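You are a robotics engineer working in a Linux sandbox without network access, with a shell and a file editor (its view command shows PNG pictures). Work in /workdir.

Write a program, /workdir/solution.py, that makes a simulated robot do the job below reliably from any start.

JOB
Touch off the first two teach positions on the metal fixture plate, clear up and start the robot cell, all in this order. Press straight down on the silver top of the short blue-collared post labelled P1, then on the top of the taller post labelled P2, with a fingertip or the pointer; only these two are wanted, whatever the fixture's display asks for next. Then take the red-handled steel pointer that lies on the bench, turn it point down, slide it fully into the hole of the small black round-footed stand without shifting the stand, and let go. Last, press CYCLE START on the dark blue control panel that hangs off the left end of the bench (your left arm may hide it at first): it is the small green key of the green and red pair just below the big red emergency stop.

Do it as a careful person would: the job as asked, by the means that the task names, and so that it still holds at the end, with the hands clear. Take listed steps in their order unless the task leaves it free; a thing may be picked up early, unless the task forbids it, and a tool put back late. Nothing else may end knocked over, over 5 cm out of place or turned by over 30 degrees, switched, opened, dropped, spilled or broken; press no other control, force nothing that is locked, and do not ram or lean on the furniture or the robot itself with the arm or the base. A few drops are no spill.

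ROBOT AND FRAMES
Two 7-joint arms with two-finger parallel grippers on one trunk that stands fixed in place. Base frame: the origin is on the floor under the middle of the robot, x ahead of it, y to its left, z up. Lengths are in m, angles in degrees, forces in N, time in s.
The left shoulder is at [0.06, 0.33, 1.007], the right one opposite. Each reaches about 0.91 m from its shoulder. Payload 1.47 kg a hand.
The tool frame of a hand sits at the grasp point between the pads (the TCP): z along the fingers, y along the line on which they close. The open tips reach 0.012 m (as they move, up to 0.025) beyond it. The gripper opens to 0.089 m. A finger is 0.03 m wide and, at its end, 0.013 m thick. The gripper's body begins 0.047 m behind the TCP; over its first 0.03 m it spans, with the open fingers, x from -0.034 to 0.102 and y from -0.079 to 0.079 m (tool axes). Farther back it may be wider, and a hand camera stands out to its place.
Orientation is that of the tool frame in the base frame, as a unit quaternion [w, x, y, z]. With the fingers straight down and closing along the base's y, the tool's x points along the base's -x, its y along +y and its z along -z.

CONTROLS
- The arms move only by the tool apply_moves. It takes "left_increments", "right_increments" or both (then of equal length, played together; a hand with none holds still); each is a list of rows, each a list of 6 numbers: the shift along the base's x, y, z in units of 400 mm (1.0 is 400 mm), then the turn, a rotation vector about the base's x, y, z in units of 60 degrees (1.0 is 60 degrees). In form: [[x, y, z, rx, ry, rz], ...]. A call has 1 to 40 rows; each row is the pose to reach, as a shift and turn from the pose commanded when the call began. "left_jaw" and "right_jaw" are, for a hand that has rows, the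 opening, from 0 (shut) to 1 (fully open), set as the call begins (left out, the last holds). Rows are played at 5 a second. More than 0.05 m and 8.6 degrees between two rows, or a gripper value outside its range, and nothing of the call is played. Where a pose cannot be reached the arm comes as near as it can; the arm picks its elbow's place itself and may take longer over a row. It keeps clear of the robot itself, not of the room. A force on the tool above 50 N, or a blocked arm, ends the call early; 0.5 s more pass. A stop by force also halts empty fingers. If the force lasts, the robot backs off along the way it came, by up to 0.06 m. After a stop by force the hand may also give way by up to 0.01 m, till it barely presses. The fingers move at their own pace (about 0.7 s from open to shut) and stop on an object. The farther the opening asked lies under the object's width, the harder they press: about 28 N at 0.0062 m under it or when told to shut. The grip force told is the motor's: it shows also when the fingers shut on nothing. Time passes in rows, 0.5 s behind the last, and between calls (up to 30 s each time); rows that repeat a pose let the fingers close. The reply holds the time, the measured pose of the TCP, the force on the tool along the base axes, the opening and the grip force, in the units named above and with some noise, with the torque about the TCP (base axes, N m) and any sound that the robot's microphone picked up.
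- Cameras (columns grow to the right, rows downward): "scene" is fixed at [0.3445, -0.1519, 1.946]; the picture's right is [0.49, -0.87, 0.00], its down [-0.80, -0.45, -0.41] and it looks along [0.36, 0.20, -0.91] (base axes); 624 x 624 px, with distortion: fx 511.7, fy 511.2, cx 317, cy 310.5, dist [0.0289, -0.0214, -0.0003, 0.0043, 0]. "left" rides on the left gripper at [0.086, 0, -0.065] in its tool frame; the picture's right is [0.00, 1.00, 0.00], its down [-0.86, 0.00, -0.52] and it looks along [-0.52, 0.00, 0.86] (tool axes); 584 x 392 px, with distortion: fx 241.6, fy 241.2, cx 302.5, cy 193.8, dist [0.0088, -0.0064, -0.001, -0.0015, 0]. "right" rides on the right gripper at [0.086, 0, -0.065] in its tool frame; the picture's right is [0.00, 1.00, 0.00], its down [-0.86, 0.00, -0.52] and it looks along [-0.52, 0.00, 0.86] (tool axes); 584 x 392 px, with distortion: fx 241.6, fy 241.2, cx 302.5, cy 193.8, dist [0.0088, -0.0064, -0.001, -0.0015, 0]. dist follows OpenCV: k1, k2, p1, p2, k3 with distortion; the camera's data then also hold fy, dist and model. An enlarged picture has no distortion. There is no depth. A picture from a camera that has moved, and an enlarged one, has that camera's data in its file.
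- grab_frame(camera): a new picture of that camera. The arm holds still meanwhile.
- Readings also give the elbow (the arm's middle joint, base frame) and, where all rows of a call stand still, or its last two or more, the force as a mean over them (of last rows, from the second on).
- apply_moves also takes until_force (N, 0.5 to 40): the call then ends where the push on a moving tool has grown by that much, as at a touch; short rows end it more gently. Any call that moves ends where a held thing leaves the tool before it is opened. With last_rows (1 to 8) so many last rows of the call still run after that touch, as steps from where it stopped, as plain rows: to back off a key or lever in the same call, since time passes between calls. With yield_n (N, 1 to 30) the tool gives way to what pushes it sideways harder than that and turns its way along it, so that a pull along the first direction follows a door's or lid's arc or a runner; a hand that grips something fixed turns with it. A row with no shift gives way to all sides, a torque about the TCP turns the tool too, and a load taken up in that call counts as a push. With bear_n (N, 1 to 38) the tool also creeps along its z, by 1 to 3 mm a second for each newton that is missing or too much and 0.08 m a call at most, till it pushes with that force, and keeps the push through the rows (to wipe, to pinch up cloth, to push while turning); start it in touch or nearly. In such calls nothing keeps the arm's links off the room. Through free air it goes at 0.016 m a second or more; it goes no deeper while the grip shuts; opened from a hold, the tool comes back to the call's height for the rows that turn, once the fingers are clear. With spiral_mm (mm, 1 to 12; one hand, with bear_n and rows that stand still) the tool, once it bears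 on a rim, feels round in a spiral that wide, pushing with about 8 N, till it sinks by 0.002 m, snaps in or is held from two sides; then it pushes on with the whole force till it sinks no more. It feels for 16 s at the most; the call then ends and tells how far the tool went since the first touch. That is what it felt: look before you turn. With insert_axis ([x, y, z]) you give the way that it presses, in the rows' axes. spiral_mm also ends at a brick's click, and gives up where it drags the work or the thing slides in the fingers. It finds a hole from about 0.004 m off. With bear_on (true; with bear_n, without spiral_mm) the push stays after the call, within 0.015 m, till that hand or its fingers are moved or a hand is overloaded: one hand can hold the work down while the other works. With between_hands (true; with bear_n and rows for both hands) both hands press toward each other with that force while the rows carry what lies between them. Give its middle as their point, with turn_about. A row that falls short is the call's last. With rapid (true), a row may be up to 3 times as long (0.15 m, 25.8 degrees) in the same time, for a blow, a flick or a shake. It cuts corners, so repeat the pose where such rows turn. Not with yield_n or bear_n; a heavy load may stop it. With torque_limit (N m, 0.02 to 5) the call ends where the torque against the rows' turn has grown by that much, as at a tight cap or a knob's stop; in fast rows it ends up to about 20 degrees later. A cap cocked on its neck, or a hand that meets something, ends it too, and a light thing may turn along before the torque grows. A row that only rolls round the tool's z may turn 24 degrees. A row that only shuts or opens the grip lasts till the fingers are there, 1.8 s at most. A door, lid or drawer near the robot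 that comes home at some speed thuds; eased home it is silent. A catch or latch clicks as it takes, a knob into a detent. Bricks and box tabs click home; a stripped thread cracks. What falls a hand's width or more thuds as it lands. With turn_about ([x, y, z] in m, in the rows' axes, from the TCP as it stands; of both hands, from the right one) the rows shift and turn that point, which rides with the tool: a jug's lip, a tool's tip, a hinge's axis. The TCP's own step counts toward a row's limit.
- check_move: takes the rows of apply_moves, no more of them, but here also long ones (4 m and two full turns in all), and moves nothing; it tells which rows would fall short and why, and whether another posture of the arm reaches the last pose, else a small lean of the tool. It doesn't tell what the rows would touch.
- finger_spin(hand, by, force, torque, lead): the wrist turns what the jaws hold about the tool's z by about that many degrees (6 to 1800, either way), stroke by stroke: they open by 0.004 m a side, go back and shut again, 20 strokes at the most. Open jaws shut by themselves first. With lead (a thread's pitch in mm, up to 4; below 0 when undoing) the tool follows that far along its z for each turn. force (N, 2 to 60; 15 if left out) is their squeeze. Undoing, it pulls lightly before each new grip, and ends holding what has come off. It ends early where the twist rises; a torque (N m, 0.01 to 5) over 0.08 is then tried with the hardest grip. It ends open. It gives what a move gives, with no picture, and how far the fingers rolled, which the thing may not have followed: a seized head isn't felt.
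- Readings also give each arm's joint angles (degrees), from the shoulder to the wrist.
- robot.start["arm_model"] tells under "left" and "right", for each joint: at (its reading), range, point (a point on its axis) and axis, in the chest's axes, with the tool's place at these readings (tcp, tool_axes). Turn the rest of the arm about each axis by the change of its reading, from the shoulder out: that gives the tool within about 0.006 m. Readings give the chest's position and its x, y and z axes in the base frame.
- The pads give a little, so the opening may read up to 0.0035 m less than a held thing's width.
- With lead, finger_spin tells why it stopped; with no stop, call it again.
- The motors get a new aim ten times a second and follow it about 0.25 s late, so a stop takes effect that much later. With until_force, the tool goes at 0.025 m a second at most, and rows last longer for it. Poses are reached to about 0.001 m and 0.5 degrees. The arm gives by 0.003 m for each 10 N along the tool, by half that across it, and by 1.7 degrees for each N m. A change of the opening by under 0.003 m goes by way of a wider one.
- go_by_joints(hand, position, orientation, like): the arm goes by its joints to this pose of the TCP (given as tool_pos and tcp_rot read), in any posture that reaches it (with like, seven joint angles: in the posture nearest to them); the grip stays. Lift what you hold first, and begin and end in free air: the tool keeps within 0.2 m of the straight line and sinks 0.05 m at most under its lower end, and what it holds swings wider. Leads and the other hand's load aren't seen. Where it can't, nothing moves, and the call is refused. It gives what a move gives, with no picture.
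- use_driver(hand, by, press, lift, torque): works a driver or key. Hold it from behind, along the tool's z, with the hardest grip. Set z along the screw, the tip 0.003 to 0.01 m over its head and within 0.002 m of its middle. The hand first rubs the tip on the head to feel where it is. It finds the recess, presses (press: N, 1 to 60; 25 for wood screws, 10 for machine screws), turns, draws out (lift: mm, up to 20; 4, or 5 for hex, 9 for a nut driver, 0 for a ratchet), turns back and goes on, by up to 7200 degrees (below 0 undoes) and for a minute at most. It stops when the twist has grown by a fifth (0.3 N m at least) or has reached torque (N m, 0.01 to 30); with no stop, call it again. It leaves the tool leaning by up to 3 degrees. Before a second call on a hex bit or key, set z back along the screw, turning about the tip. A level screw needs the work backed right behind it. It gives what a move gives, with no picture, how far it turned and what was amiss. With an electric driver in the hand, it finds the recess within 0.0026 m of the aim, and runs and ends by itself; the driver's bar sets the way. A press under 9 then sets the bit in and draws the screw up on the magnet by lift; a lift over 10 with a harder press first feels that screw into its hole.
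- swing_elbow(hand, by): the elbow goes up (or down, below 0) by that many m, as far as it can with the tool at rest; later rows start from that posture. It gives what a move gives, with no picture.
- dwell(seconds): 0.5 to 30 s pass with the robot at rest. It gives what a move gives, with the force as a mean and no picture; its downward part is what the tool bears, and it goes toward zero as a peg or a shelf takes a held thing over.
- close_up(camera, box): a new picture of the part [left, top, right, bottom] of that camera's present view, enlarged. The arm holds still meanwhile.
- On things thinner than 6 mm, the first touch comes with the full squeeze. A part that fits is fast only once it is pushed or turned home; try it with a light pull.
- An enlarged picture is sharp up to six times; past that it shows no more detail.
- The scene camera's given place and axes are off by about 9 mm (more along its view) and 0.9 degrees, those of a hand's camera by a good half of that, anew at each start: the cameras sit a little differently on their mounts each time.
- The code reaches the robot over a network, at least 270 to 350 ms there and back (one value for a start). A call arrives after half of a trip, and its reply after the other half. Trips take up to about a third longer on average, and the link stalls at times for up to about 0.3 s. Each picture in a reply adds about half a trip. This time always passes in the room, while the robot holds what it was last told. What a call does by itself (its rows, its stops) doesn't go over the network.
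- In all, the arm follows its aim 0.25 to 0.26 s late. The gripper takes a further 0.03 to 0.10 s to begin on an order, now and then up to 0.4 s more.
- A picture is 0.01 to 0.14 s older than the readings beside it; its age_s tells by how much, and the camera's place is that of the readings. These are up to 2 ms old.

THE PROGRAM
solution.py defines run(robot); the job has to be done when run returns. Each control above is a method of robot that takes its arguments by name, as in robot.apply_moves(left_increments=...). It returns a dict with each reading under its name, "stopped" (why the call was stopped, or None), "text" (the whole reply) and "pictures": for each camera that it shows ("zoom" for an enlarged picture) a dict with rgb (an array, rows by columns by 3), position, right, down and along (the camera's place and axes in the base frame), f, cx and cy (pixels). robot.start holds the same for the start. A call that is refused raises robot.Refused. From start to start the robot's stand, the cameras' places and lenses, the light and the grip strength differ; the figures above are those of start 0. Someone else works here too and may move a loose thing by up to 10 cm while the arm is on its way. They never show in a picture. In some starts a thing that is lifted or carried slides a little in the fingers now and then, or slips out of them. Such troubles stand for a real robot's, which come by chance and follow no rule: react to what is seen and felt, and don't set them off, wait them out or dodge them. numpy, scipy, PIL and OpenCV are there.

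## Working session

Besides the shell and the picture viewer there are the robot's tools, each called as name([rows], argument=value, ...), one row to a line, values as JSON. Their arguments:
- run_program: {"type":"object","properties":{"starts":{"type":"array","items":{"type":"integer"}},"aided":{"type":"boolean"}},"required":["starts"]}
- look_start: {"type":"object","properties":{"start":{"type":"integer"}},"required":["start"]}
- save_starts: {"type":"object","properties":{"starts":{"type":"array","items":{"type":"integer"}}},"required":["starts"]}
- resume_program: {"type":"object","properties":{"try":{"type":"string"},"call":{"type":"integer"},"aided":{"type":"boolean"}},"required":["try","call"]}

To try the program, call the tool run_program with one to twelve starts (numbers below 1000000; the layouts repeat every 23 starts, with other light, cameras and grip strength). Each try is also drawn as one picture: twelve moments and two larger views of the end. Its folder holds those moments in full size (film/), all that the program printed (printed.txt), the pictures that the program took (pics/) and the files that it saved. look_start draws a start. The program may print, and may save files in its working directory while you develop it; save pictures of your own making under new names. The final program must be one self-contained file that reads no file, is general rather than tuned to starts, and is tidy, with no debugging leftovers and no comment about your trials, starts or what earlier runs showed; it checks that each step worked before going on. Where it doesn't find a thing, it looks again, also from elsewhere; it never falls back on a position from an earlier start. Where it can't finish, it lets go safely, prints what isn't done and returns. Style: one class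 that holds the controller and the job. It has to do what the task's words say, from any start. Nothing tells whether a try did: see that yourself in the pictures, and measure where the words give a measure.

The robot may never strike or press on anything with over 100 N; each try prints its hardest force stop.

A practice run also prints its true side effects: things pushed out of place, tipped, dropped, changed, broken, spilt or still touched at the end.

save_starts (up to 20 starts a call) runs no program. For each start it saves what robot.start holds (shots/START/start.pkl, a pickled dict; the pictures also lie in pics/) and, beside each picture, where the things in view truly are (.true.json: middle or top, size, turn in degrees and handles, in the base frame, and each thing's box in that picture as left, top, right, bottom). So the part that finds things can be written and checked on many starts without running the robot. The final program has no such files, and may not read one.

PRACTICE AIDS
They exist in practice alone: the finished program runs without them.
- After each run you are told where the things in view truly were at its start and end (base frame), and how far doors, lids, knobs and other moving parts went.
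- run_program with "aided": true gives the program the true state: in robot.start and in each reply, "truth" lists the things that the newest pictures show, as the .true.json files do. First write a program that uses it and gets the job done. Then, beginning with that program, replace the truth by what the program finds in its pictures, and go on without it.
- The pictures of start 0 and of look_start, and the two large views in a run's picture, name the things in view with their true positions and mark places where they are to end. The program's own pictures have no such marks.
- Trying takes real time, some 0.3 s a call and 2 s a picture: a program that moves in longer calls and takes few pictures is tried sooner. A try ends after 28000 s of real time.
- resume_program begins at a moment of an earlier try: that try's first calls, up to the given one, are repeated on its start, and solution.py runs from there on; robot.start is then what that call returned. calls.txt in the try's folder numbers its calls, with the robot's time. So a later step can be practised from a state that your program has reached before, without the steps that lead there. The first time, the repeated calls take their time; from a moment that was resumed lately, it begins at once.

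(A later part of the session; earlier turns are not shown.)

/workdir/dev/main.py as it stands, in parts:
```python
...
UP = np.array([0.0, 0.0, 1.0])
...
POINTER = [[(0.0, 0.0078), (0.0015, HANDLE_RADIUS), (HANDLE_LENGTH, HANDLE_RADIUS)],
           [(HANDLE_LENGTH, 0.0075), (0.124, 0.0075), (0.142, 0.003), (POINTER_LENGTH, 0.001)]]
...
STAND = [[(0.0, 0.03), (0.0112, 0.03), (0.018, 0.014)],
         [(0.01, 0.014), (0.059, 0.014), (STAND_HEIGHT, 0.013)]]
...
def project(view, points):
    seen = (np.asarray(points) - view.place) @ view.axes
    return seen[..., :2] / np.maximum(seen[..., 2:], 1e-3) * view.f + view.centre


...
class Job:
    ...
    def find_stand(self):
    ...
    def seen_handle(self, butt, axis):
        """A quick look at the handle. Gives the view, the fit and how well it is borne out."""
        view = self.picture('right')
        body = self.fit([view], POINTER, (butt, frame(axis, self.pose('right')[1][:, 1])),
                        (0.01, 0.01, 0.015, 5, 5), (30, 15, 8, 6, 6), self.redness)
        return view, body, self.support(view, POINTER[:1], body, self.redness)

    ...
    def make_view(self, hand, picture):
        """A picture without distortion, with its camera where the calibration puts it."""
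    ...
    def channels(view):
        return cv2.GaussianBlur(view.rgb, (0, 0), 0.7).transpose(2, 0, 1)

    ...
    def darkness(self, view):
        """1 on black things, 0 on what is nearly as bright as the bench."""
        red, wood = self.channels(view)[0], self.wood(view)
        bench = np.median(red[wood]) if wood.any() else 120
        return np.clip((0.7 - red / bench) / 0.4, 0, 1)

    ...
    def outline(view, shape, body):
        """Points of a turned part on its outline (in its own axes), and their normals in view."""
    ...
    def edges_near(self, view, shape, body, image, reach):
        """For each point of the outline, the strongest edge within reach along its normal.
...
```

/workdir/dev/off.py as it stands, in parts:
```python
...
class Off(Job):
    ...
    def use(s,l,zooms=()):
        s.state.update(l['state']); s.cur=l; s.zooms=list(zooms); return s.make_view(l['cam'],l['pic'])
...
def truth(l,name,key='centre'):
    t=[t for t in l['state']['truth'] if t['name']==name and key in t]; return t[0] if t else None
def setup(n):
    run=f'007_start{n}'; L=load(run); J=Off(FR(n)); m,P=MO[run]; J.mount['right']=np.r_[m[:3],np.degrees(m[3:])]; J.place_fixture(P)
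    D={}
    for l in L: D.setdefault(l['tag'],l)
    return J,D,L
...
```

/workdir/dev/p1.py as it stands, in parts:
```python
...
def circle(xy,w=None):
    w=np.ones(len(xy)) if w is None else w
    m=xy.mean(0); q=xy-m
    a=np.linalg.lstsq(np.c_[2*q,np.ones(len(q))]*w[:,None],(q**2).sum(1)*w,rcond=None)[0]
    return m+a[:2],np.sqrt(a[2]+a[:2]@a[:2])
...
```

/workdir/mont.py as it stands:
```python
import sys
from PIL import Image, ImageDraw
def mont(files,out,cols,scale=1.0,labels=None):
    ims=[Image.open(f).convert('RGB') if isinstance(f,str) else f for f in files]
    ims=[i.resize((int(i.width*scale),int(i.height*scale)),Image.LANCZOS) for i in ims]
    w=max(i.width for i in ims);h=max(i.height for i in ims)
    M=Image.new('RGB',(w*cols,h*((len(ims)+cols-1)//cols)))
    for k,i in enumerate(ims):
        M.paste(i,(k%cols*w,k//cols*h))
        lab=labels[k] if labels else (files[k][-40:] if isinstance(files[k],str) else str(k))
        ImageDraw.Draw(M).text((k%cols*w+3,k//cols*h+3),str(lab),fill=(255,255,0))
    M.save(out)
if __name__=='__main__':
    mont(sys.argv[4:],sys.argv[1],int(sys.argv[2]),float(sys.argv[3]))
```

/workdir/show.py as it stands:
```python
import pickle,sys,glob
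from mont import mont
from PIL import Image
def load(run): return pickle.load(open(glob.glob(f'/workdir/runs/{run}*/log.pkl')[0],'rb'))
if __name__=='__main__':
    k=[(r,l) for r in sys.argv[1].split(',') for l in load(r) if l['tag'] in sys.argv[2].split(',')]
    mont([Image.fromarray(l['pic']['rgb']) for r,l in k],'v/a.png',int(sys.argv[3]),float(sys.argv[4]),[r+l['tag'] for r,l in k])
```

```bash
cd /workdir && cat > dev/o2.py <<'E'
from off import *
from mont import mont
from PIL import Image
def over(J,v,shape,body,k=1):
    im=cv2.resize(np.uint8(np.clip(v.rgb*1.3,0,255)),None,fx=k,fy=k,interpolation=cv2.INTER_CUBIC); p,n=J.outline(v,shape,body)
    for q in project(v,body[0]+p@body[1].T): cv2.circle(im,tuple(np.int32(np.round((q+.5)*k-.5))),1,(0,255,0),-1)
    return Image.fromarray(im)
if __name__=='__main__':
  ims=[]
  for n in(2,4,7):
    J,D,L=setup(n); v=J.use(D['surveyB']); r,g,b=J.channels(v); m=(b-r)/(b+r+20); c=project(v,J.tops[0]).astype(int)
    ims.append(Image.fromarray(np.uint8(np.clip(m*600,0,255))[:196,c[0]-60:c[0]+232]).resize((584,392)).convert('RGB'))
  for n in(3,4,7):
    J,D,L=setup(n); v=J.use(D['benchB'],[D['standB']]); J.looks=lambda *a,**k:[v]; J.find_stand(); z=J.make_view('right',D['standB']['pic'])
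    ims.append(over(J,z,STAND,(J.stand,np.eye(3))))
  ims.append(Image.fromarray(np.uint8(255*J.darkness(z))).convert('RGB'))
  for n in range(2,7):
    J,D,L=setup(n); S=np.array(truth(D['benchA'],'pointer stand','top')['top'])-0.004*UP
    J.use(D['after2']); v,body,s=J.seen_handle(S+.149*UP,-UP); print(n,(body[0]-S)*1000,body[1][:,2],s,truth(D['after2'],'teach pointer'))
    if n==3: ims.append(over(J,v,POINTER,body))
  mont(ims,'/workdir/v/a.png',3,1)
E
python3 dev/o2.py
```

```text
2 [ 18.7222  -8.6266 141.1507] [-0.0409 -0.0021 -0.9992] 0.9069767441860465 {'name': 'teach pointer', 'centre': [0.598, -0.097, 0.926], 'size': [0.018, 0.018, 0.145], 'yaw': -5.0, 'tilt': 4, 'foot_top_z': [0.853, 1.0]}
3 [ 30.8008 -19.1477 135.9786] [ 0.0177 -0.0026 -0.9998] 0.9 {'name': 'teach pointer', 'centre': [0.648, -0.099, 0.926], 'size': [0.018, 0.018, 0.145], 'yaw': 59.0, 'tilt': 2, 'foot_top_z': [0.854, 0.999]}
4 [ 10.4699 -13.8747 144.8723] [-0.0428  0.0723 -0.9965] 1.0 {'name': 'teach pointer', 'centre': [0.598, -0.153, 0.926], 'size': [0.018, 0.018, 0.145], 'yaw': 61.0, 'tilt': 3, 'foot_top_z': [0.854, 0.999]}
5 [  9.5523  -4.0098 144.6139] [-0.0614  0.0251 -0.9978] 1.0 {'name': 'teach pointer', 'centre': [0.598, -0.098, 0.926], 'size': [0.018, 0.018, 0.145], 'yaw': 59.0, 'tilt': 3, 'foot_top_z': [0.854, 0.999]}
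6 [ 14.7974  -1.4245 144.8979] [-0.0812 -0.0093 -0.9967] 1.0 {'name': 'teach pointer', 'centre': [0.652, -0.097, 0.926], 'size': [0.018, 0.018, 0.145], 'yaw': 60.0, 'tilt': 3, 'foot_top_z': [0.854, 0.999]}
```

View /workdir/v/a.png

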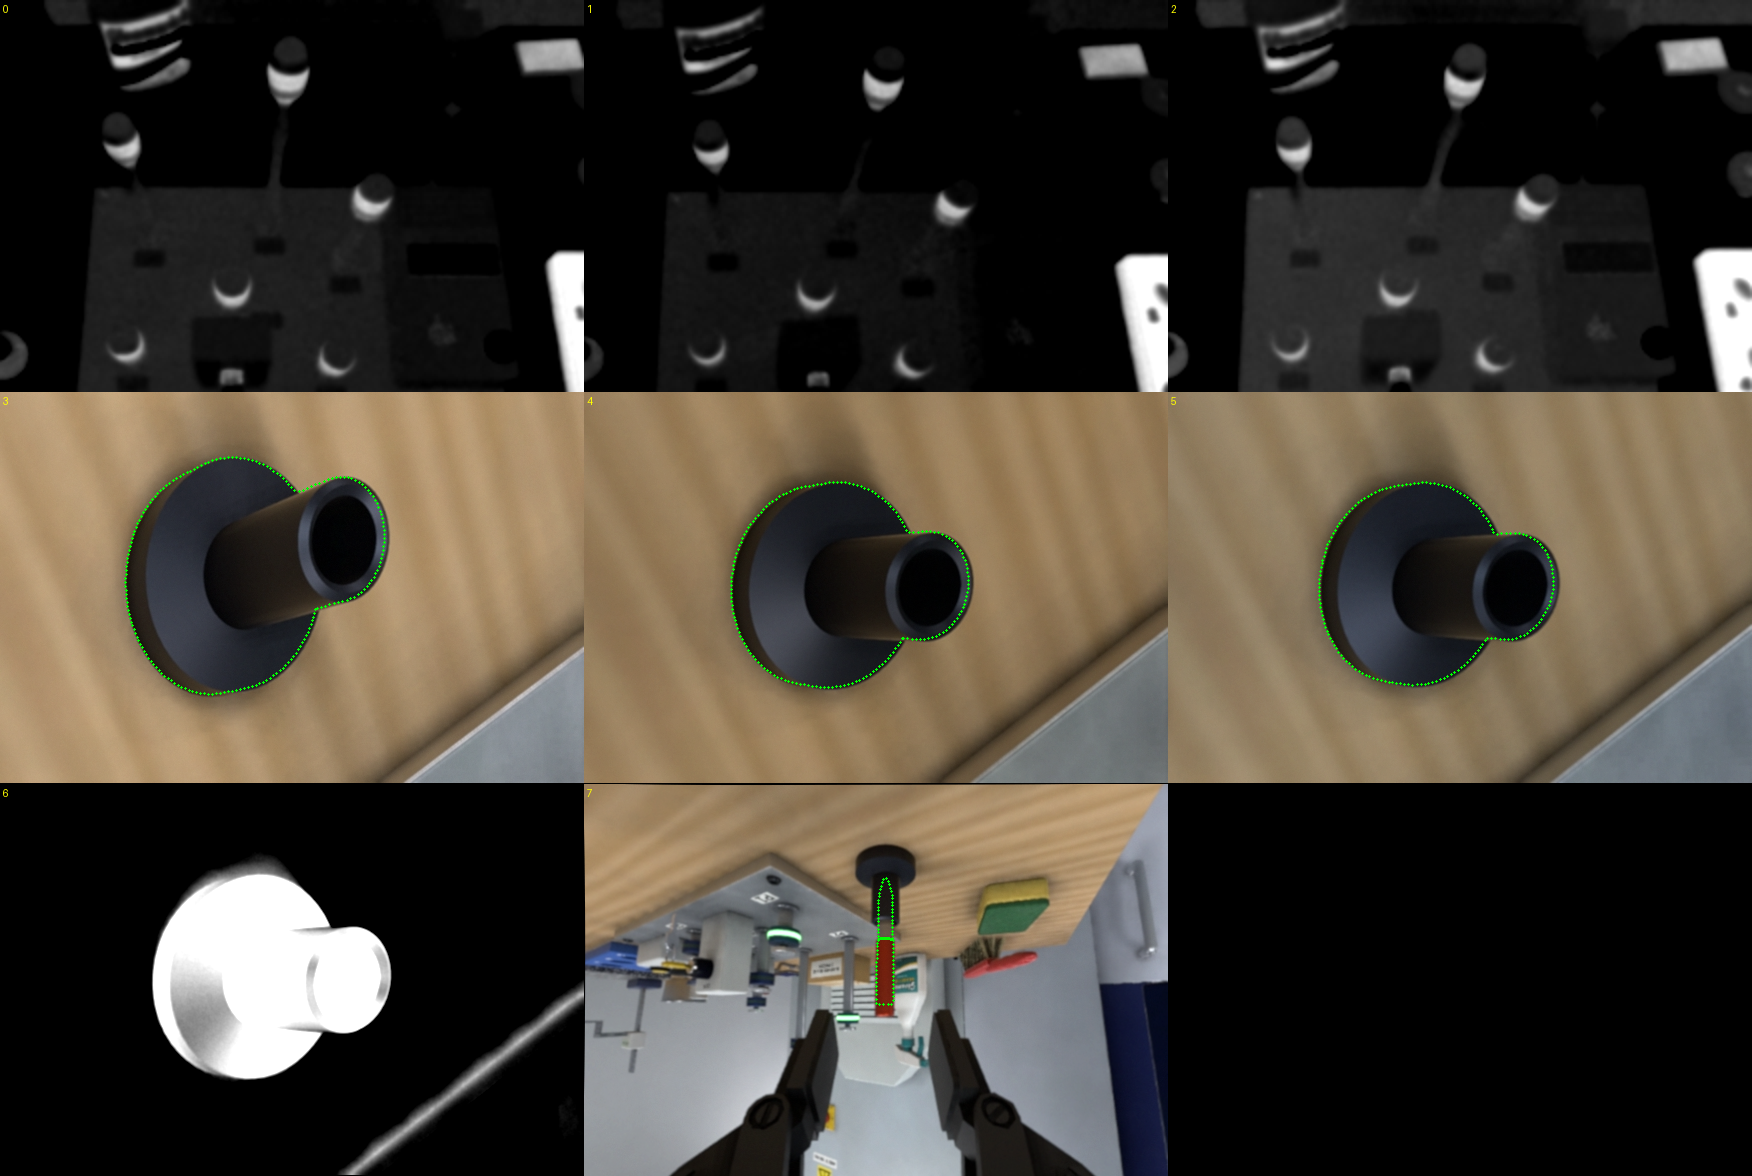

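```bash
cd /workdir && cat > dev/o3.py <<'E'
from o2 import *
for n in(3,4,7):
    J,D,L=setup(n); S=np.array(truth(D['benchA'],'pointer stand','top')['top'])-0.004*UP; z=J.make_view('right',D['standB']['pic'])
    R=(40,20,10,6,3,2)
    print(n,[((J.fit([z],STAND,(S+[.004,0,0],np.eye(3)),(0.02,0.02,0.01,0,0),R[:k],J.darkness)[0]-S)*1000).round(1).tolist() for k in range(1,7)])
    b=J.fit([z],STAND,(S,np.eye(3)),(0.02,0.02,0.0,0,0),R,J.darkness)
    for im in (J.darkness(z),z.rgb):
        p,nn,o,s=J.edges_near(z,STAND,b,im,5); print(np.round(o[::5],1).tolist())
    print(np.round(p[::5,2]*1000).tolist())
E
python3 dev/o3.py
```

```text
3 [[1.7, -0.2, -1.6], [1.0, -0.0, -0.6], [0.9, 0.0, -0.4], [0.8, 0.0, -0.3], [0.6, 0.1, 0.1], [0.6, 0.1, 0.1]]
[0.1, 0.2, 0.3, -0.0, 0.0, -0.1, -0.8, -4.7, 0.1, 0.1, -0.1, 0.2, 0.2, 0.4, 0.4, 0.2, 0.5, 0.5, 0.4, 0.4, -0.0, 0.2, -2.1, -0.3, -0.3, -0.1, 0.1, -0.3, -0.2, -0.1, -0.5, -0.7, -1.0, -2.3, -1.9, -1.7, -0.9, -0.3, -0.2, 0.1, -0.1]
[0.9, 0.2, 0.1, -0.1, -0.1, -0.5, -1.1, 0.1, -0.0, -0.0, -0.0, 0.2, 0.1, 0.3, 0.4, 0.0, 0.3, 0.2, 0.1, 0.2, -0.1, 0.1, -2.4, -0.4, -0.5, -0.3, -0.0, -0.0, 0.1, 0.5, 0.2, -0.3, -0.6, -0.7, -0.5, -1.1, -0.2, 0.3, 0.5, 0.7, 0.6]
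[11.0, 11.0, 11.0, 11.0, 11.0, 11.0, 9.0, 0.0, 0.0, 0.0, 0.0, 0.0, 0.0, 0.0, 0.0, 0.0, 0.0, 0.0, 0.0, 0.0, 0.0, 0.0, 2.0, 11.0, 11.0, 11.0, 11.0, 11.0, 11.0, 59.0, 59.0, 59.0, 59.0, 53.0, 46.0, 54.0, 59.0, 59.0, 59.0, 59.0, 59.0]
4 [[1.4, -0.9, -2.1], [0.8, -0.5, -0.9], [0.7, -0.4, -0.8], [0.7, -0.4, -0.6], [0.7, -0.4, -0.5], [0.7, -0.4, -0.6]]
[-0.1, -0.3, -0.2, -0.3, -0.6, -0.4, -2.7, -0.3, -0.4, -0.3, -0.1, 0.2, 0.1, 0.3, 0.4, 0.5, 0.3, 0.4, 0.2, -4.6, -1.2, 0.2, 0.2, 0.0, -0.4, -0.5, -0.3, -0.2, -0.3, -0.7, -0.6, -2.5, -1.0, -0.7, -0.5, -0.4]
[0.1, -0.2, -0.2, -0.4, -0.7, -0.6, -2.9, -0.1, -0.1, -0.2, -0.1, 0.1, -0.1, 0.0, 0.0, 0.0, -0.2, -0.0, -0.1, -4.9, -1.8, -0.5, -0.5, -0.5, -0.3, -0.3, 0.4, 0.4, 0.0, -0.3, -0.6, -1.1, -0.6, -0.3, 0.0, 0.3]
[11.0, 11.0, 11.0, 11.0, 11.0, 11.0, 0.0, 0.0, 0.0, 0.0, 0.0, 0.0, 0.0, 0.0, 0.0, 0.0, 0.0, 0.0, 0.0, 0.0, 6.0, 11.0, 11.0, 11.0, 11.0, 11.0, 59.0, 59.0, 59.0, 59.0, 59.0, 52.0, 59.0, 59.0, 59.0, 59.0]
7 [[0.8, 0.6, -1.1], [0.2, 1.0, 0.0], [0.1, 1.0, 0.2], [0.1, 1.1, 0.3], [0.0, 1.1, 0.5], [0.1, 1.1, 0.4]]
[0.5, 0.1, 0.1, 0.2, -0.3, -0.3, -2.8, -0.1, -0.3, 0.0, 0.3, 0.4, 0.3, 0.5, 0.7, 0.7, 0.5, 0.3, 0.2, -3.3, 0.3, 0.4, 0.4, -0.0, -0.2, -0.1, 0.3, 0.2, -0.0, -0.2, -0.8, -2.0, -0.7, -0.3, -0.1]
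[0.7, 0.0, -0.0, -0.0, -0.3, -0.5, 0.1, 0.0, -0.0, 0.1, 0.3, 0.2, 0.2, 0.2, 0.2, 0.2, 0.1, 0.0, -0.0, -3.9, -0.2, -0.2, -0.2, -0.0, 0.1, 0.2, 1.0, 0.8, 0.4, 0.1, -0.8, -1.0, -0.3, 0.2, 0.7]
[11.0, 11.0, 11.0, 11.0, 11.0, 11.0, 0.0, 0.0, 0.0, 0.0, 0.0, 0.0, 0.0, 0.0, 0.0, 0.0, 0.0, 0.0, 0.0, 0.0, 8.0, 11.0, 11.0, 11.0, 11.0, 11.0, 59.0, 59.0, 59.0, 59.0, 56.0, 54.0, 59.0, 59.0, 59.0]
```

```bash
cd /workdir; wc -l dev/main.py; sed -n 1,420p dev/main.py
```

```text
1052 dev/main.py
"""Touch off P1 and P2, put the pointer into its stand, then press CYCLE START.

The right hand works on the bench and the left one at the control panel. Everything is
located with the hand cameras. Lengths are in m, angles in degrees, forces in N.
"""

from itertools import product
from types import SimpleNamespace

import cv2
import numpy as np
from scipy.optimize import least_squares
from scipy.spatial.transform import Rotation

UP = np.array([0.0, 0.0, 1.0])

# The hand in its tool frame. A section: z, least x, greatest x, half width shut, half width open.
FINGERTIP = 0.0244
FINGER_HALF_WIDTH = 0.015
FULL_OPENING = 0.089
GRASP_JAW = 0.4
HAND_SECTIONS = np.array([
    (-0.28, -0.06, 0.06, 0.06, 0.06),
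    (-0.12, -0.075, 0.05, 0.055, 0.06),
    (-0.10, -0.04, 0.04, 0.064, 0.079),
    (-0.06, -0.036, 0.036, 0.06, 0.079),
    (-0.037, -0.022, 0.022, 0.03, 0.07),
    (-0.015, -0.016, 0.016, 0.012, 0.057),
    (0.024, -0.015, 0.015, 0.008, 0.053),
])
CAMERA_BRACKET = ((0.04, 0.06, 0.08, 0.104), (-0.022, 0.0, 0.022), (-0.1, -0.075, -0.047))

# Turned parts: convex pieces, each a list of (distance along the axis, radius).
POINTER_LENGTH, HANDLE_LENGTH, HANDLE_RADIUS = 0.145, 0.07, 0.0089
POINTER = [[(0.0, 0.0078), (0.0015, HANDLE_RADIUS), (HANDLE_LENGTH, HANDLE_RADIUS)],
           [(HANDLE_LENGTH, 0.0075), (0.124, 0.0075), (0.142, 0.003), (POINTER_LENGTH, 0.001)]]
STAND_HEIGHT, STAND_FLOOR = 0.06, 0.004
STAND = [[(0.0, 0.03), (0.0112, 0.03), (0.018, 0.014)],
         [(0.01, 0.014), (0.059, 0.014), (STAND_HEIGHT, 0.013)]]
RING_RADIUS, PAD_STROKE = 0.0098, 0.005
KEY_DIAMETER, KEY_STROKE = 0.018, 0.002

# The shape of the fixture, from the top of P1: x, y, bottom, top, half x, half y, rounding.
FIXTURE_BEARING_OF_P2 = -4.1
FIXTURE = np.array([
    (0.07, -0.157, -0.075, -0.059, 0.13, 0.219, 0.0),      # plate
    (-0.017, -0.1, -0.06, 0.047, 0.02, 0.031, 0.0),        # key switch
    (-0.058, -0.1, -0.045, 0.03, 0.026, 0.014, 0.0),       # its keys
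    (0.062, -0.305, -0.06, 0.025, 0.105, 0.057, 0.0),      # display box
    (0.0, 0.0, -0.06, 0.0, 0.0, 0.0, 0.017),               # posts
    (0.14, -0.01, -0.06, 0.1, 0.0, 0.0, 0.017),
    (0.04, -0.1, -0.06, 0.04, 0.0, 0.0, 0.017),
    (0.155, -0.14, -0.06, 0.15, 0.0, 0.0, 0.017),
    (-0.01, -0.2, -0.06, -0.01, 0.0, 0.0, 0.017),
    (0.11, -0.22, -0.06, 0.07, 0.0, 0.0, 0.017),
])

# Pen strokes of the digits on the posts, in a unit box.
DIGITS = {
    1: [[(.1, .24), (.52, .06), (.52, .93)], [(.05, .93), (.95, .93)]],
    2: [[(.14, .28), (.25, .11), (.5, .07), (.78, .13), (.85, .3), (.7, .48), (.25, .72),
         (.12, .92), (.95, .92)]],
    3: [[(.15, .24), (.3, .1), (.55, .07), (.8, .17), (.8, .35), (.45, .48), (.85, .6),
         (.85, .8), (.55, .93), (.27, .9), (.12, .75)]],
    4: [[(.72, .97), (.72, .05), (.62, .05), (.07, .7), (.97, .7)]],
    5: [[(.87, .08), (.22, .08), (.17, .5), (.5, .39), (.8, .48), (.86, .7), (.72, .89),
         (.42, .93), (.13, .78)]],
    6: [[(.84, .2), (.55, .07), (.25, .17), (.13, .5), (.22, .83), (.52, .93), (.8, .83),
         (.85, .6), (.72, .44), (.45, .42), (.15, .58)]],
}

# Where the hands look from: the place of the TCP and the arguments of hand_turn.
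FIXTURE_LOOKS = [((0.43, -0.2, 1.24), (0, 45)), ((0.43, -0.36, 1.24), (0, 45)),
                 ((0.45, -0.05, 1.24), (0, 45)), ((0.52, -0.25, 1.26), (0, 45)),
                 ((0.4, -0.5, 1.26), (0, 45))]
BENCH_LOOKS = [((0.38, -0.2, 1.18), (0, 28)), ((0.42, -0.12, 1.15), (60, 25)),
               ((0.42, -0.4, 1.2), (0, 28)), ((0.55, -0.1, 1.2), (0, 35)),
               ((0.55, -0.35, 1.22), (0, 35)), ((0.4, 0.0, 1.2), (20, 20)),
               ((0.38, -0.25, 1.15), (0, 0)), ((0.6, -0.2, 1.24), (90, 20))]
PANEL_LOOKS = [((0.55, 0.42, 1.15), (-15, 90, -15)), ((0.55, 0.28, 1.15), (-5, 90, -5)),
               ((0.52, 0.4, 1.25), (10, 90, 10)), ((0.52, 0.5, 1.2), (-30, 85, -30))]
EASY_REACH = np.array([0.47, -0.2])


def unit(vector):
    vector = np.asarray(vector, float)
    return vector / np.linalg.norm(vector, axis=-1, keepdims=True)


def heading(angle):
    return np.array([np.cos(np.radians(angle)), np.sin(np.radians(angle)), 0.0])


def bearing(vector):
    return np.degrees(np.arctan2(vector[1], vector[0]))


def rotation(vector):
    return Rotation.from_rotvec(vector, degrees=True).as_matrix()


def frame(z, x):
    """Axes as columns: z as given, x as near to the given one as it can be."""
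    z = unit(z)
    x = unit(x - z * np.dot(x, z))
    return np.column_stack([x, np.cross(z, x), z])


def hand_turn(twist, lean=0.0, toward=0.0):
    """Fingers down with the camera at the bearing twist, then leaned toward a bearing."""
    return rotation(lean * heading(toward - 90)) @ frame(-UP, heading(twist))


def project(view, points):
    seen = (np.asarray(points) - view.place) @ view.axes
    return seen[..., :2] / np.maximum(seen[..., 2:], 1e-3) * view.f + view.centre


def rays(view, pixels):
    flat = (np.asarray(pixels, float) - view.centre) / view.f
    return unit(np.concatenate([flat, np.ones_like(flat[..., :1])], -1) @ view.axes.T)


def sample(image, pixels):
    """The image's values at a two-dimensional array of pixels."""
    pixels = np.float32(pixels)
    return cv2.remap(image, pixels[..., 0], pixels[..., 1], cv2.INTER_LINEAR,
                     borderMode=cv2.BORDER_REPLICATE)


def in_picture(view, pixels, margin=2):
    size = np.array(view.rgb.shape[1::-1])
    return ((pixels > margin) & (pixels < size - 1 - margin)).all(-1)


def blobs(mask, least, most):
    """The pixels (column, row) of each patch of the mask whose area lies in the range."""
    _, labels, stats, _ = cv2.connectedComponentsWithStats(np.uint8(mask))
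    return [np.argwhere(labels == index)[:, ::-1] for index in range(1, len(stats))
            if least <= stats[index, 4] <= most]


class Job:
    """The controller of both arms, what they see, and the job itself."""

    def __init__(self, robot):
        self.robot = robot
        self.state = dict(robot.start)
        self.mount = {'left': np.zeros(6), 'right': np.zeros(6)}
        self.lens = {}
        for hand in self.mount:
            lens = self.make_view(hand, robot.start['pictures'][hand])
            place, turn = self.pose(hand)
            lens.place, lens.axes = turn.T @ (lens.place - place), turn.T @ lens.axes
            self.lens[hand] = lens
        self.digits = {digit: self.draw_digit(strokes) for digit, strokes in DIGITS.items()}
        self.overviews = []     # pictures of the bench from above
        self.tops = None        # the tops of P1 and P2
        self.fixture = None     # the fixture's axes
        self.bench = None       # the height of the bench
        self.stand = None       # the middle of the stand's foot
        self.held = None        # the pointer's butt and axis in the right tool frame
        self.bad_grasps = set()

    # ---------------------------------------------------------------- the job

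    def run(self):
        steps = [('touch off P1', self.touch_off_first),
                 ('touch off P2', lambda: self.touch_off(1)),
                 ('put the pointer into its stand', self.stow_pointer),
                 ('press CYCLE START', self.start_cycle)]
        for index, (_, step) in enumerate(steps):
            try:
                step()
            except (RuntimeError, self.robot.Refused) as trouble:
                self.let_go()
                print(f'Stopped: {trouble}.')
                print('Not done: ' + '; '.join(name for name, _ in steps[index:]) + '.')
                return
        print('Done: P1 and P2 touched off, pointer in its stand, CYCLE START pressed.')

    def let_go(self):
        """Put down what is held and lift the right hand clear of the bench."""
        try:
            if self.held is not None:
                self.lay_down()
            place, _ = self.pose('right')
            if self.bench is not None and place[2] < self.bench + 0.25:
                self.move('right', place + 0.12 * UP, step=0.01, until_force=10)
        except (RuntimeError, self.robot.Refused) as trouble:
            print(f'Could not clear the hand: {trouble}.')

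    # ---------------------------------------------------------------- the posts

    def touch_off_first(self):
        self.set_jaw('right', 0)
        self.set_jaw('left', 0)
        if next(self.looks('left', PANEL_LOOKS), None) is None:
            raise RuntimeError('the left arm cannot get out of the way')
        self.find_posts()
        self.touch_off(0)

    def find_posts(self):
        """Read the label on every blue-collared post until P1 and P2 are found and measured."""
        found = {}
        for view in self.looks('right', FIXTURE_LOOKS):
            self.overviews.append(view)
            red, _, blue = self.channels(view)
            collars = [blob.mean(0) for blob in blobs((blue - red) / (blue + red + 20) > 0.25,
                                                      25, 1500)]
            for pixel in sorted(collars, key=lambda at: np.linalg.norm(at - view.centre))[:14]:
                zoom = self.close_up('right', [pixel], 33)
                found.update({self.read_label(zoom, top): top for top in self.rings(zoom)})
                if 1 in found and 2 in found:
                    if found[2][2] > found[1][2] and self.measure_posts(found[1], found[2]):
                        return
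                    found = {}
                    break
        raise RuntimeError('the posts P1 and P2 were not found')

    def measure_posts(self, *tops):
        """Sight both tops from several sides, which also calibrates the right camera."""
        self.place_fixture(np.array(tops))
        middle = np.r_[np.mean(tops, 0)[:2], tops[1][2]]
        sights = []
        for offset, turn in [((-0.11, -0.01, 0.15), (-70, 25)), ((-0.13, 0.03, 0.15), (60, 40, 20)),
                             ((-0.06, 0.045, 0.15), (130, 10, -30)), ((-0.11, 0, 0.15), (90, 25))]:
            if not self.travel('right', middle + offset, hand_turn(*turn)):
                continue
            for index, top in enumerate(tops):
                zoom = self.close_up_of('right', [top], 33)
                sights += [(zoom, index, ring) for ring in self.rings(zoom)
                           if np.linalg.norm(ring - top) < 0.03]
        tops = self.calibrate('right', sights, tops, 0.003)
        if tops is not None:
            self.place_fixture(tops)
        return tops is not None

    def place_fixture(self, tops):
        self.tops = tops
        self.fixture = frame(UP, heading(bearing(tops[1] - tops[0]) - FIXTURE_BEARING_OF_P2))
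        self.bench = tops[0][2] + FIXTURE[0, 2]

    def touch_off(self, index):
        """Press straight down on a post, with the hand as upright as the arm's reach allows."""
        top = self.tops[index]
        for _ in range(3):
            for lean in (0, 10, 16, 22, 28, 35):
                turn = hand_turn(90, lean)
                touch = top - FINGERTIP * turn[:, 2]
                if self.travel('right', touch + 0.04 * UP, turn, then=touch - 0.01 * UP):
                    break
            else:
                raise RuntimeError(f'P{index + 1} is out of reach')
            clicked = self.press('right', touch, -UP, PAD_STROKE)
            self.travel('right', np.r_[top[:2] - (0.1, 0), top[2] + 0.14], hand_turn(90, 25))
            if self.collar_lit(top) or clicked:
                return
        raise RuntimeError(f'P{index + 1} does not answer')

    def collar_lit(self, top):
        zoom = self.close_up_of('right', [top - 0.02 * UP], 40)
        red, green, blue = self.channels(zoom)
        return np.count_nonzero((green > 180) & (green > red + 25) & (green > blue + 15)) > 150

    def press(self, hand, touch, way, stroke):
        """Push a key to the end of its stroke and back off. Tells whether it clicked."""
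        turn = self.pose(hand)[1]
        self.move(hand, touch - 0.015 * way, turn, step=0.01)
        self.move(hand, touch - 0.007 * way, turn, step=0.004)
        clicked = False
        for beyond in (0.002, 0.004, 0.006, 0.008):
            reply = self.move(hand, touch + (stroke + beyond) * way, turn, step=0.0015, hold=3,
                              until_force=20)
            clicked |= 'click' in reply['text']
            if reply['stopped'] or -way @ reply[hand + '_contact_force'] > 5:
                break
        self.move(hand, touch - 0.04 * way, turn, step=0.015)
        return clicked

    # ---------------------------------------------------------------- the pointer

    def stow_pointer(self):
        self.set_jaw('right', GRASP_JAW)
        self.find_stand()
        for _ in range(12):
            upright = self.pick_up(self.find_pointer())
            if self.held is not None and upright:
                self.insert()
            if self.held is not None:
                self.lay_down()
            elif self.pointer_in_stand():
                return
        raise RuntimeError('the pointer could not be brought into its stand')

    def find_stand(self):
        for view in self.looks('right', BENCH_LOOKS):
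            self.overviews.append(view)
            wood = np.float32(self.wood(view))
            for blob in blobs(self.darkness(view) > 0.5, 150, 8000):
                middle, size = blob.mean(0), np.sqrt(len(blob))
                around = middle + size * np.array([[heading(a)[:2] for a in range(0, 360, 10)]])
                if sample(wood, around).mean() < 0.5:
                    continue
                guess = view.place + rays(view, middle) * view.f * 0.058 / size - 0.02 * UP
                if abs(guess[2] - self.bench) < 0.08 and self.measure_stand(
                        self.on_level(view, middle, self.bench + 0.02) - 0.02 * UP):
                    self.bench = self.stand[2]
                    return
        raise RuntimeError('the stand was not found')

    def measure_stand(self, guess, least=0.7):
        """Fit the stand's outline in a close-up, starting from a guess of where it is."""
        ends = [guess + 0.045 * heading(a) + z * UP for a, z in product((0, 90, 180, 270), (0, 0.05))]
        zoom = self.close_up_of('right', ends, 5)
        body = self.fit([zoom], STAND, (guess, np.eye(3)), (0.02, 0.02, 0.01, 0, 0),
                        (40, 20, 10, 6, 3, 2), self.darkness)
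        good = (self.support(zoom, STAND, body, self.darkness) > least
                and abs(body[0][2] - self.bench) < 0.015)
        if good:
            self.stand = body[0]
        return good

    def find_pointer(self):
        for view in self.looks('right', BENCH_LOOKS, here_first=True):
            pointer = self.spot_pointer(view)
            if pointer is not None:
                return pointer
        raise RuntimeError('the pointer was not found')

    def spot_pointer(self, view):
        """The butt and the axis of the pointer where it lies in this view, or None."""
        level = self.bench + HANDLE_RADIUS
        for blob in blobs(self.redness(view) > 0.5, 60, 30000):
            if rays(view, blob)[:, 2].max() > -0.3:
                continue
            points = self.on_level(view, blob, level)
            middle = points.mean(0)
            _, sizes, ways = np.linalg.svd(points - middle, full_matrices=False)
            length, width = sizes[:2] * np.sqrt(12 / len(points))
            if not (0.045 < length < 0.11 and width < 0.035):
                continue
            axis = max((ways[0], -ways[0]), key=lambda way: self.steel_beyond(view, middle, way))
            guess = (middle - axis * HANDLE_LENGTH / 2, frame(axis, UP))
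            zoom = self.close_up_of('right', [middle - 0.06 * axis, middle + 0.13 * axis], 15)
            flat, free = [self.fit([zoom], POINTER, guess, spread, (30, 15, 8, 6, 3, 2), self.redness)
                          for spread in ((0, 0.02, 0.02, 20, 0), (0.02, 0.02, 0.02, 20, 10))]
            scores = [self.support(zoom, POINTER[:1], body, self.redness) for body in (flat, free)]
            butt, axes = free if scores[1] > scores[0] + 0.15 else flat
            axis = axes[:, 2]
            if max(scores) > 0.6 and self.steel_beyond(
                    zoom, butt + axis * HANDLE_LENGTH / 2, axis) > 20:
                return butt, axis
        return None

    @staticmethod
    def steel_beyond(view, middle, axis):
        """How far a shaft that goes on from the handle's middle stands out from the ground."""
        along = np.linspace(0.05, 0.09, 12)[:, None, None] * axis
        across = np.r_[-0.014, np.linspace(-0.006, 0.006, 13), 0.014][:, None]
        colours = sample(view.rgb, project(view, middle + along + across * np.cross(UP, axis)))
        left, right = [np.linalg.norm(colours[:, 1:-1] - colours[:, [side]], axis=2)
                       for side in (0, -1)]
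        return np.median(np.minimum(left, right).max(1))

    @staticmethod
    def grasp_pose(pointer, grasp):
        """The hand's pose for a grasp: lean toward the point, camera side, place on the pointer."""
        butt, axis = pointer
        lean, side, along = grasp
        normal = frame(axis, UP)[:, 0]
        sine, cosine = np.sin(np.radians(lean)), np.cos(np.radians(lean))
        turn = frame(sine * axis - cosine * normal, side * axis)
        lowest = FINGERTIP * cosine + FINGER_HALF_WIDTH * abs(sine)
        return butt + along * axis + (lowest - HANDLE_RADIUS) * normal, turn

    def approach(self, pointer):
        """Go above the best grasp that has room. Those that suit the insertion come first."""
        direct = list(product((40, 30, 50), (1,), (0.038, 0.05, 0.028)))
        others = list(product((0, 15, -15, 30, -30, 45, -45), (1, -1),
                              (0.055, 0.04, 0.085, 0.025, 0.1, 0.115)))
        floor = pointer[0][2] + 0.5 * POINTER_LENGTH * pointer[1][2] - 0.004
        room = {}
        for grasp in direct + others:
            place, turn = self.grasp_pose(pointer, grasp)
            if grasp not in self.bad_grasps and abs(self.swing_twist('right', turn)[2] - 20) < 150:
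                poses = [(place + rise * UP, turn) for rise in (0, 0.015, 0.03, 0.05, 0.08)]
                room[grasp] = self.clearance('right', poses, floor)
        order = sorted(room, key=lambda g: (g not in direct or room[g] < 0.012,
                                            -round(min(room[g], 0.012), 3)))
        for grasp in [grasp for grasp in order if room[grasp] > 0.002][:30]:
            place, turn = self.grasp_pose(pointer, grasp)
            if self.travel('right', place + 0.05 * UP, turn, then=place):
                return grasp, grasp in direct
        raise RuntimeError('the hand has no room to take the pointer')

    def pick_up(self, pointer):
        """Take the pointer and lift it. Tells whether the grasp suits the insertion."""
        for _ in range(4):
            grasp, direct = self.approach(pointer)
            planned, pointer = pointer, self.spot_pointer(self.picture('right'))
            if pointer is None:
                self.bad_grasps ^= {grasp}
                return False
            if np.linalg.norm(pointer[0] - planned[0]) < 0.004 and pointer[1] @ planned[1] > 0.998:
                break
        else:
            return False
        place, turn = self.grasp_pose(pointer, grasp)
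        self.move('right', place + 0.035 * UP, turn, step=0.01)
        touched = (self.move('right', place + 0.008 * UP, turn, step=0.004, until_force=3)['stopped']
                   or self.move('right', place - 0.005 * UP, turn, step=0.0015,
                                until_force=3)['stopped'])
        if touched:
            place[2], above = self.pose('right')[0][2], self.pose('right')[0][2] - place[2]
        if not touched or above < 0.005:
            self.move('right', place + 0.002 * UP, turn, step=0.004)
            self.set_jaw('right', 0)
            if 0.012 < self.state['right_gripper_width'] < 0.021:
                self.hold(*pointer)
```

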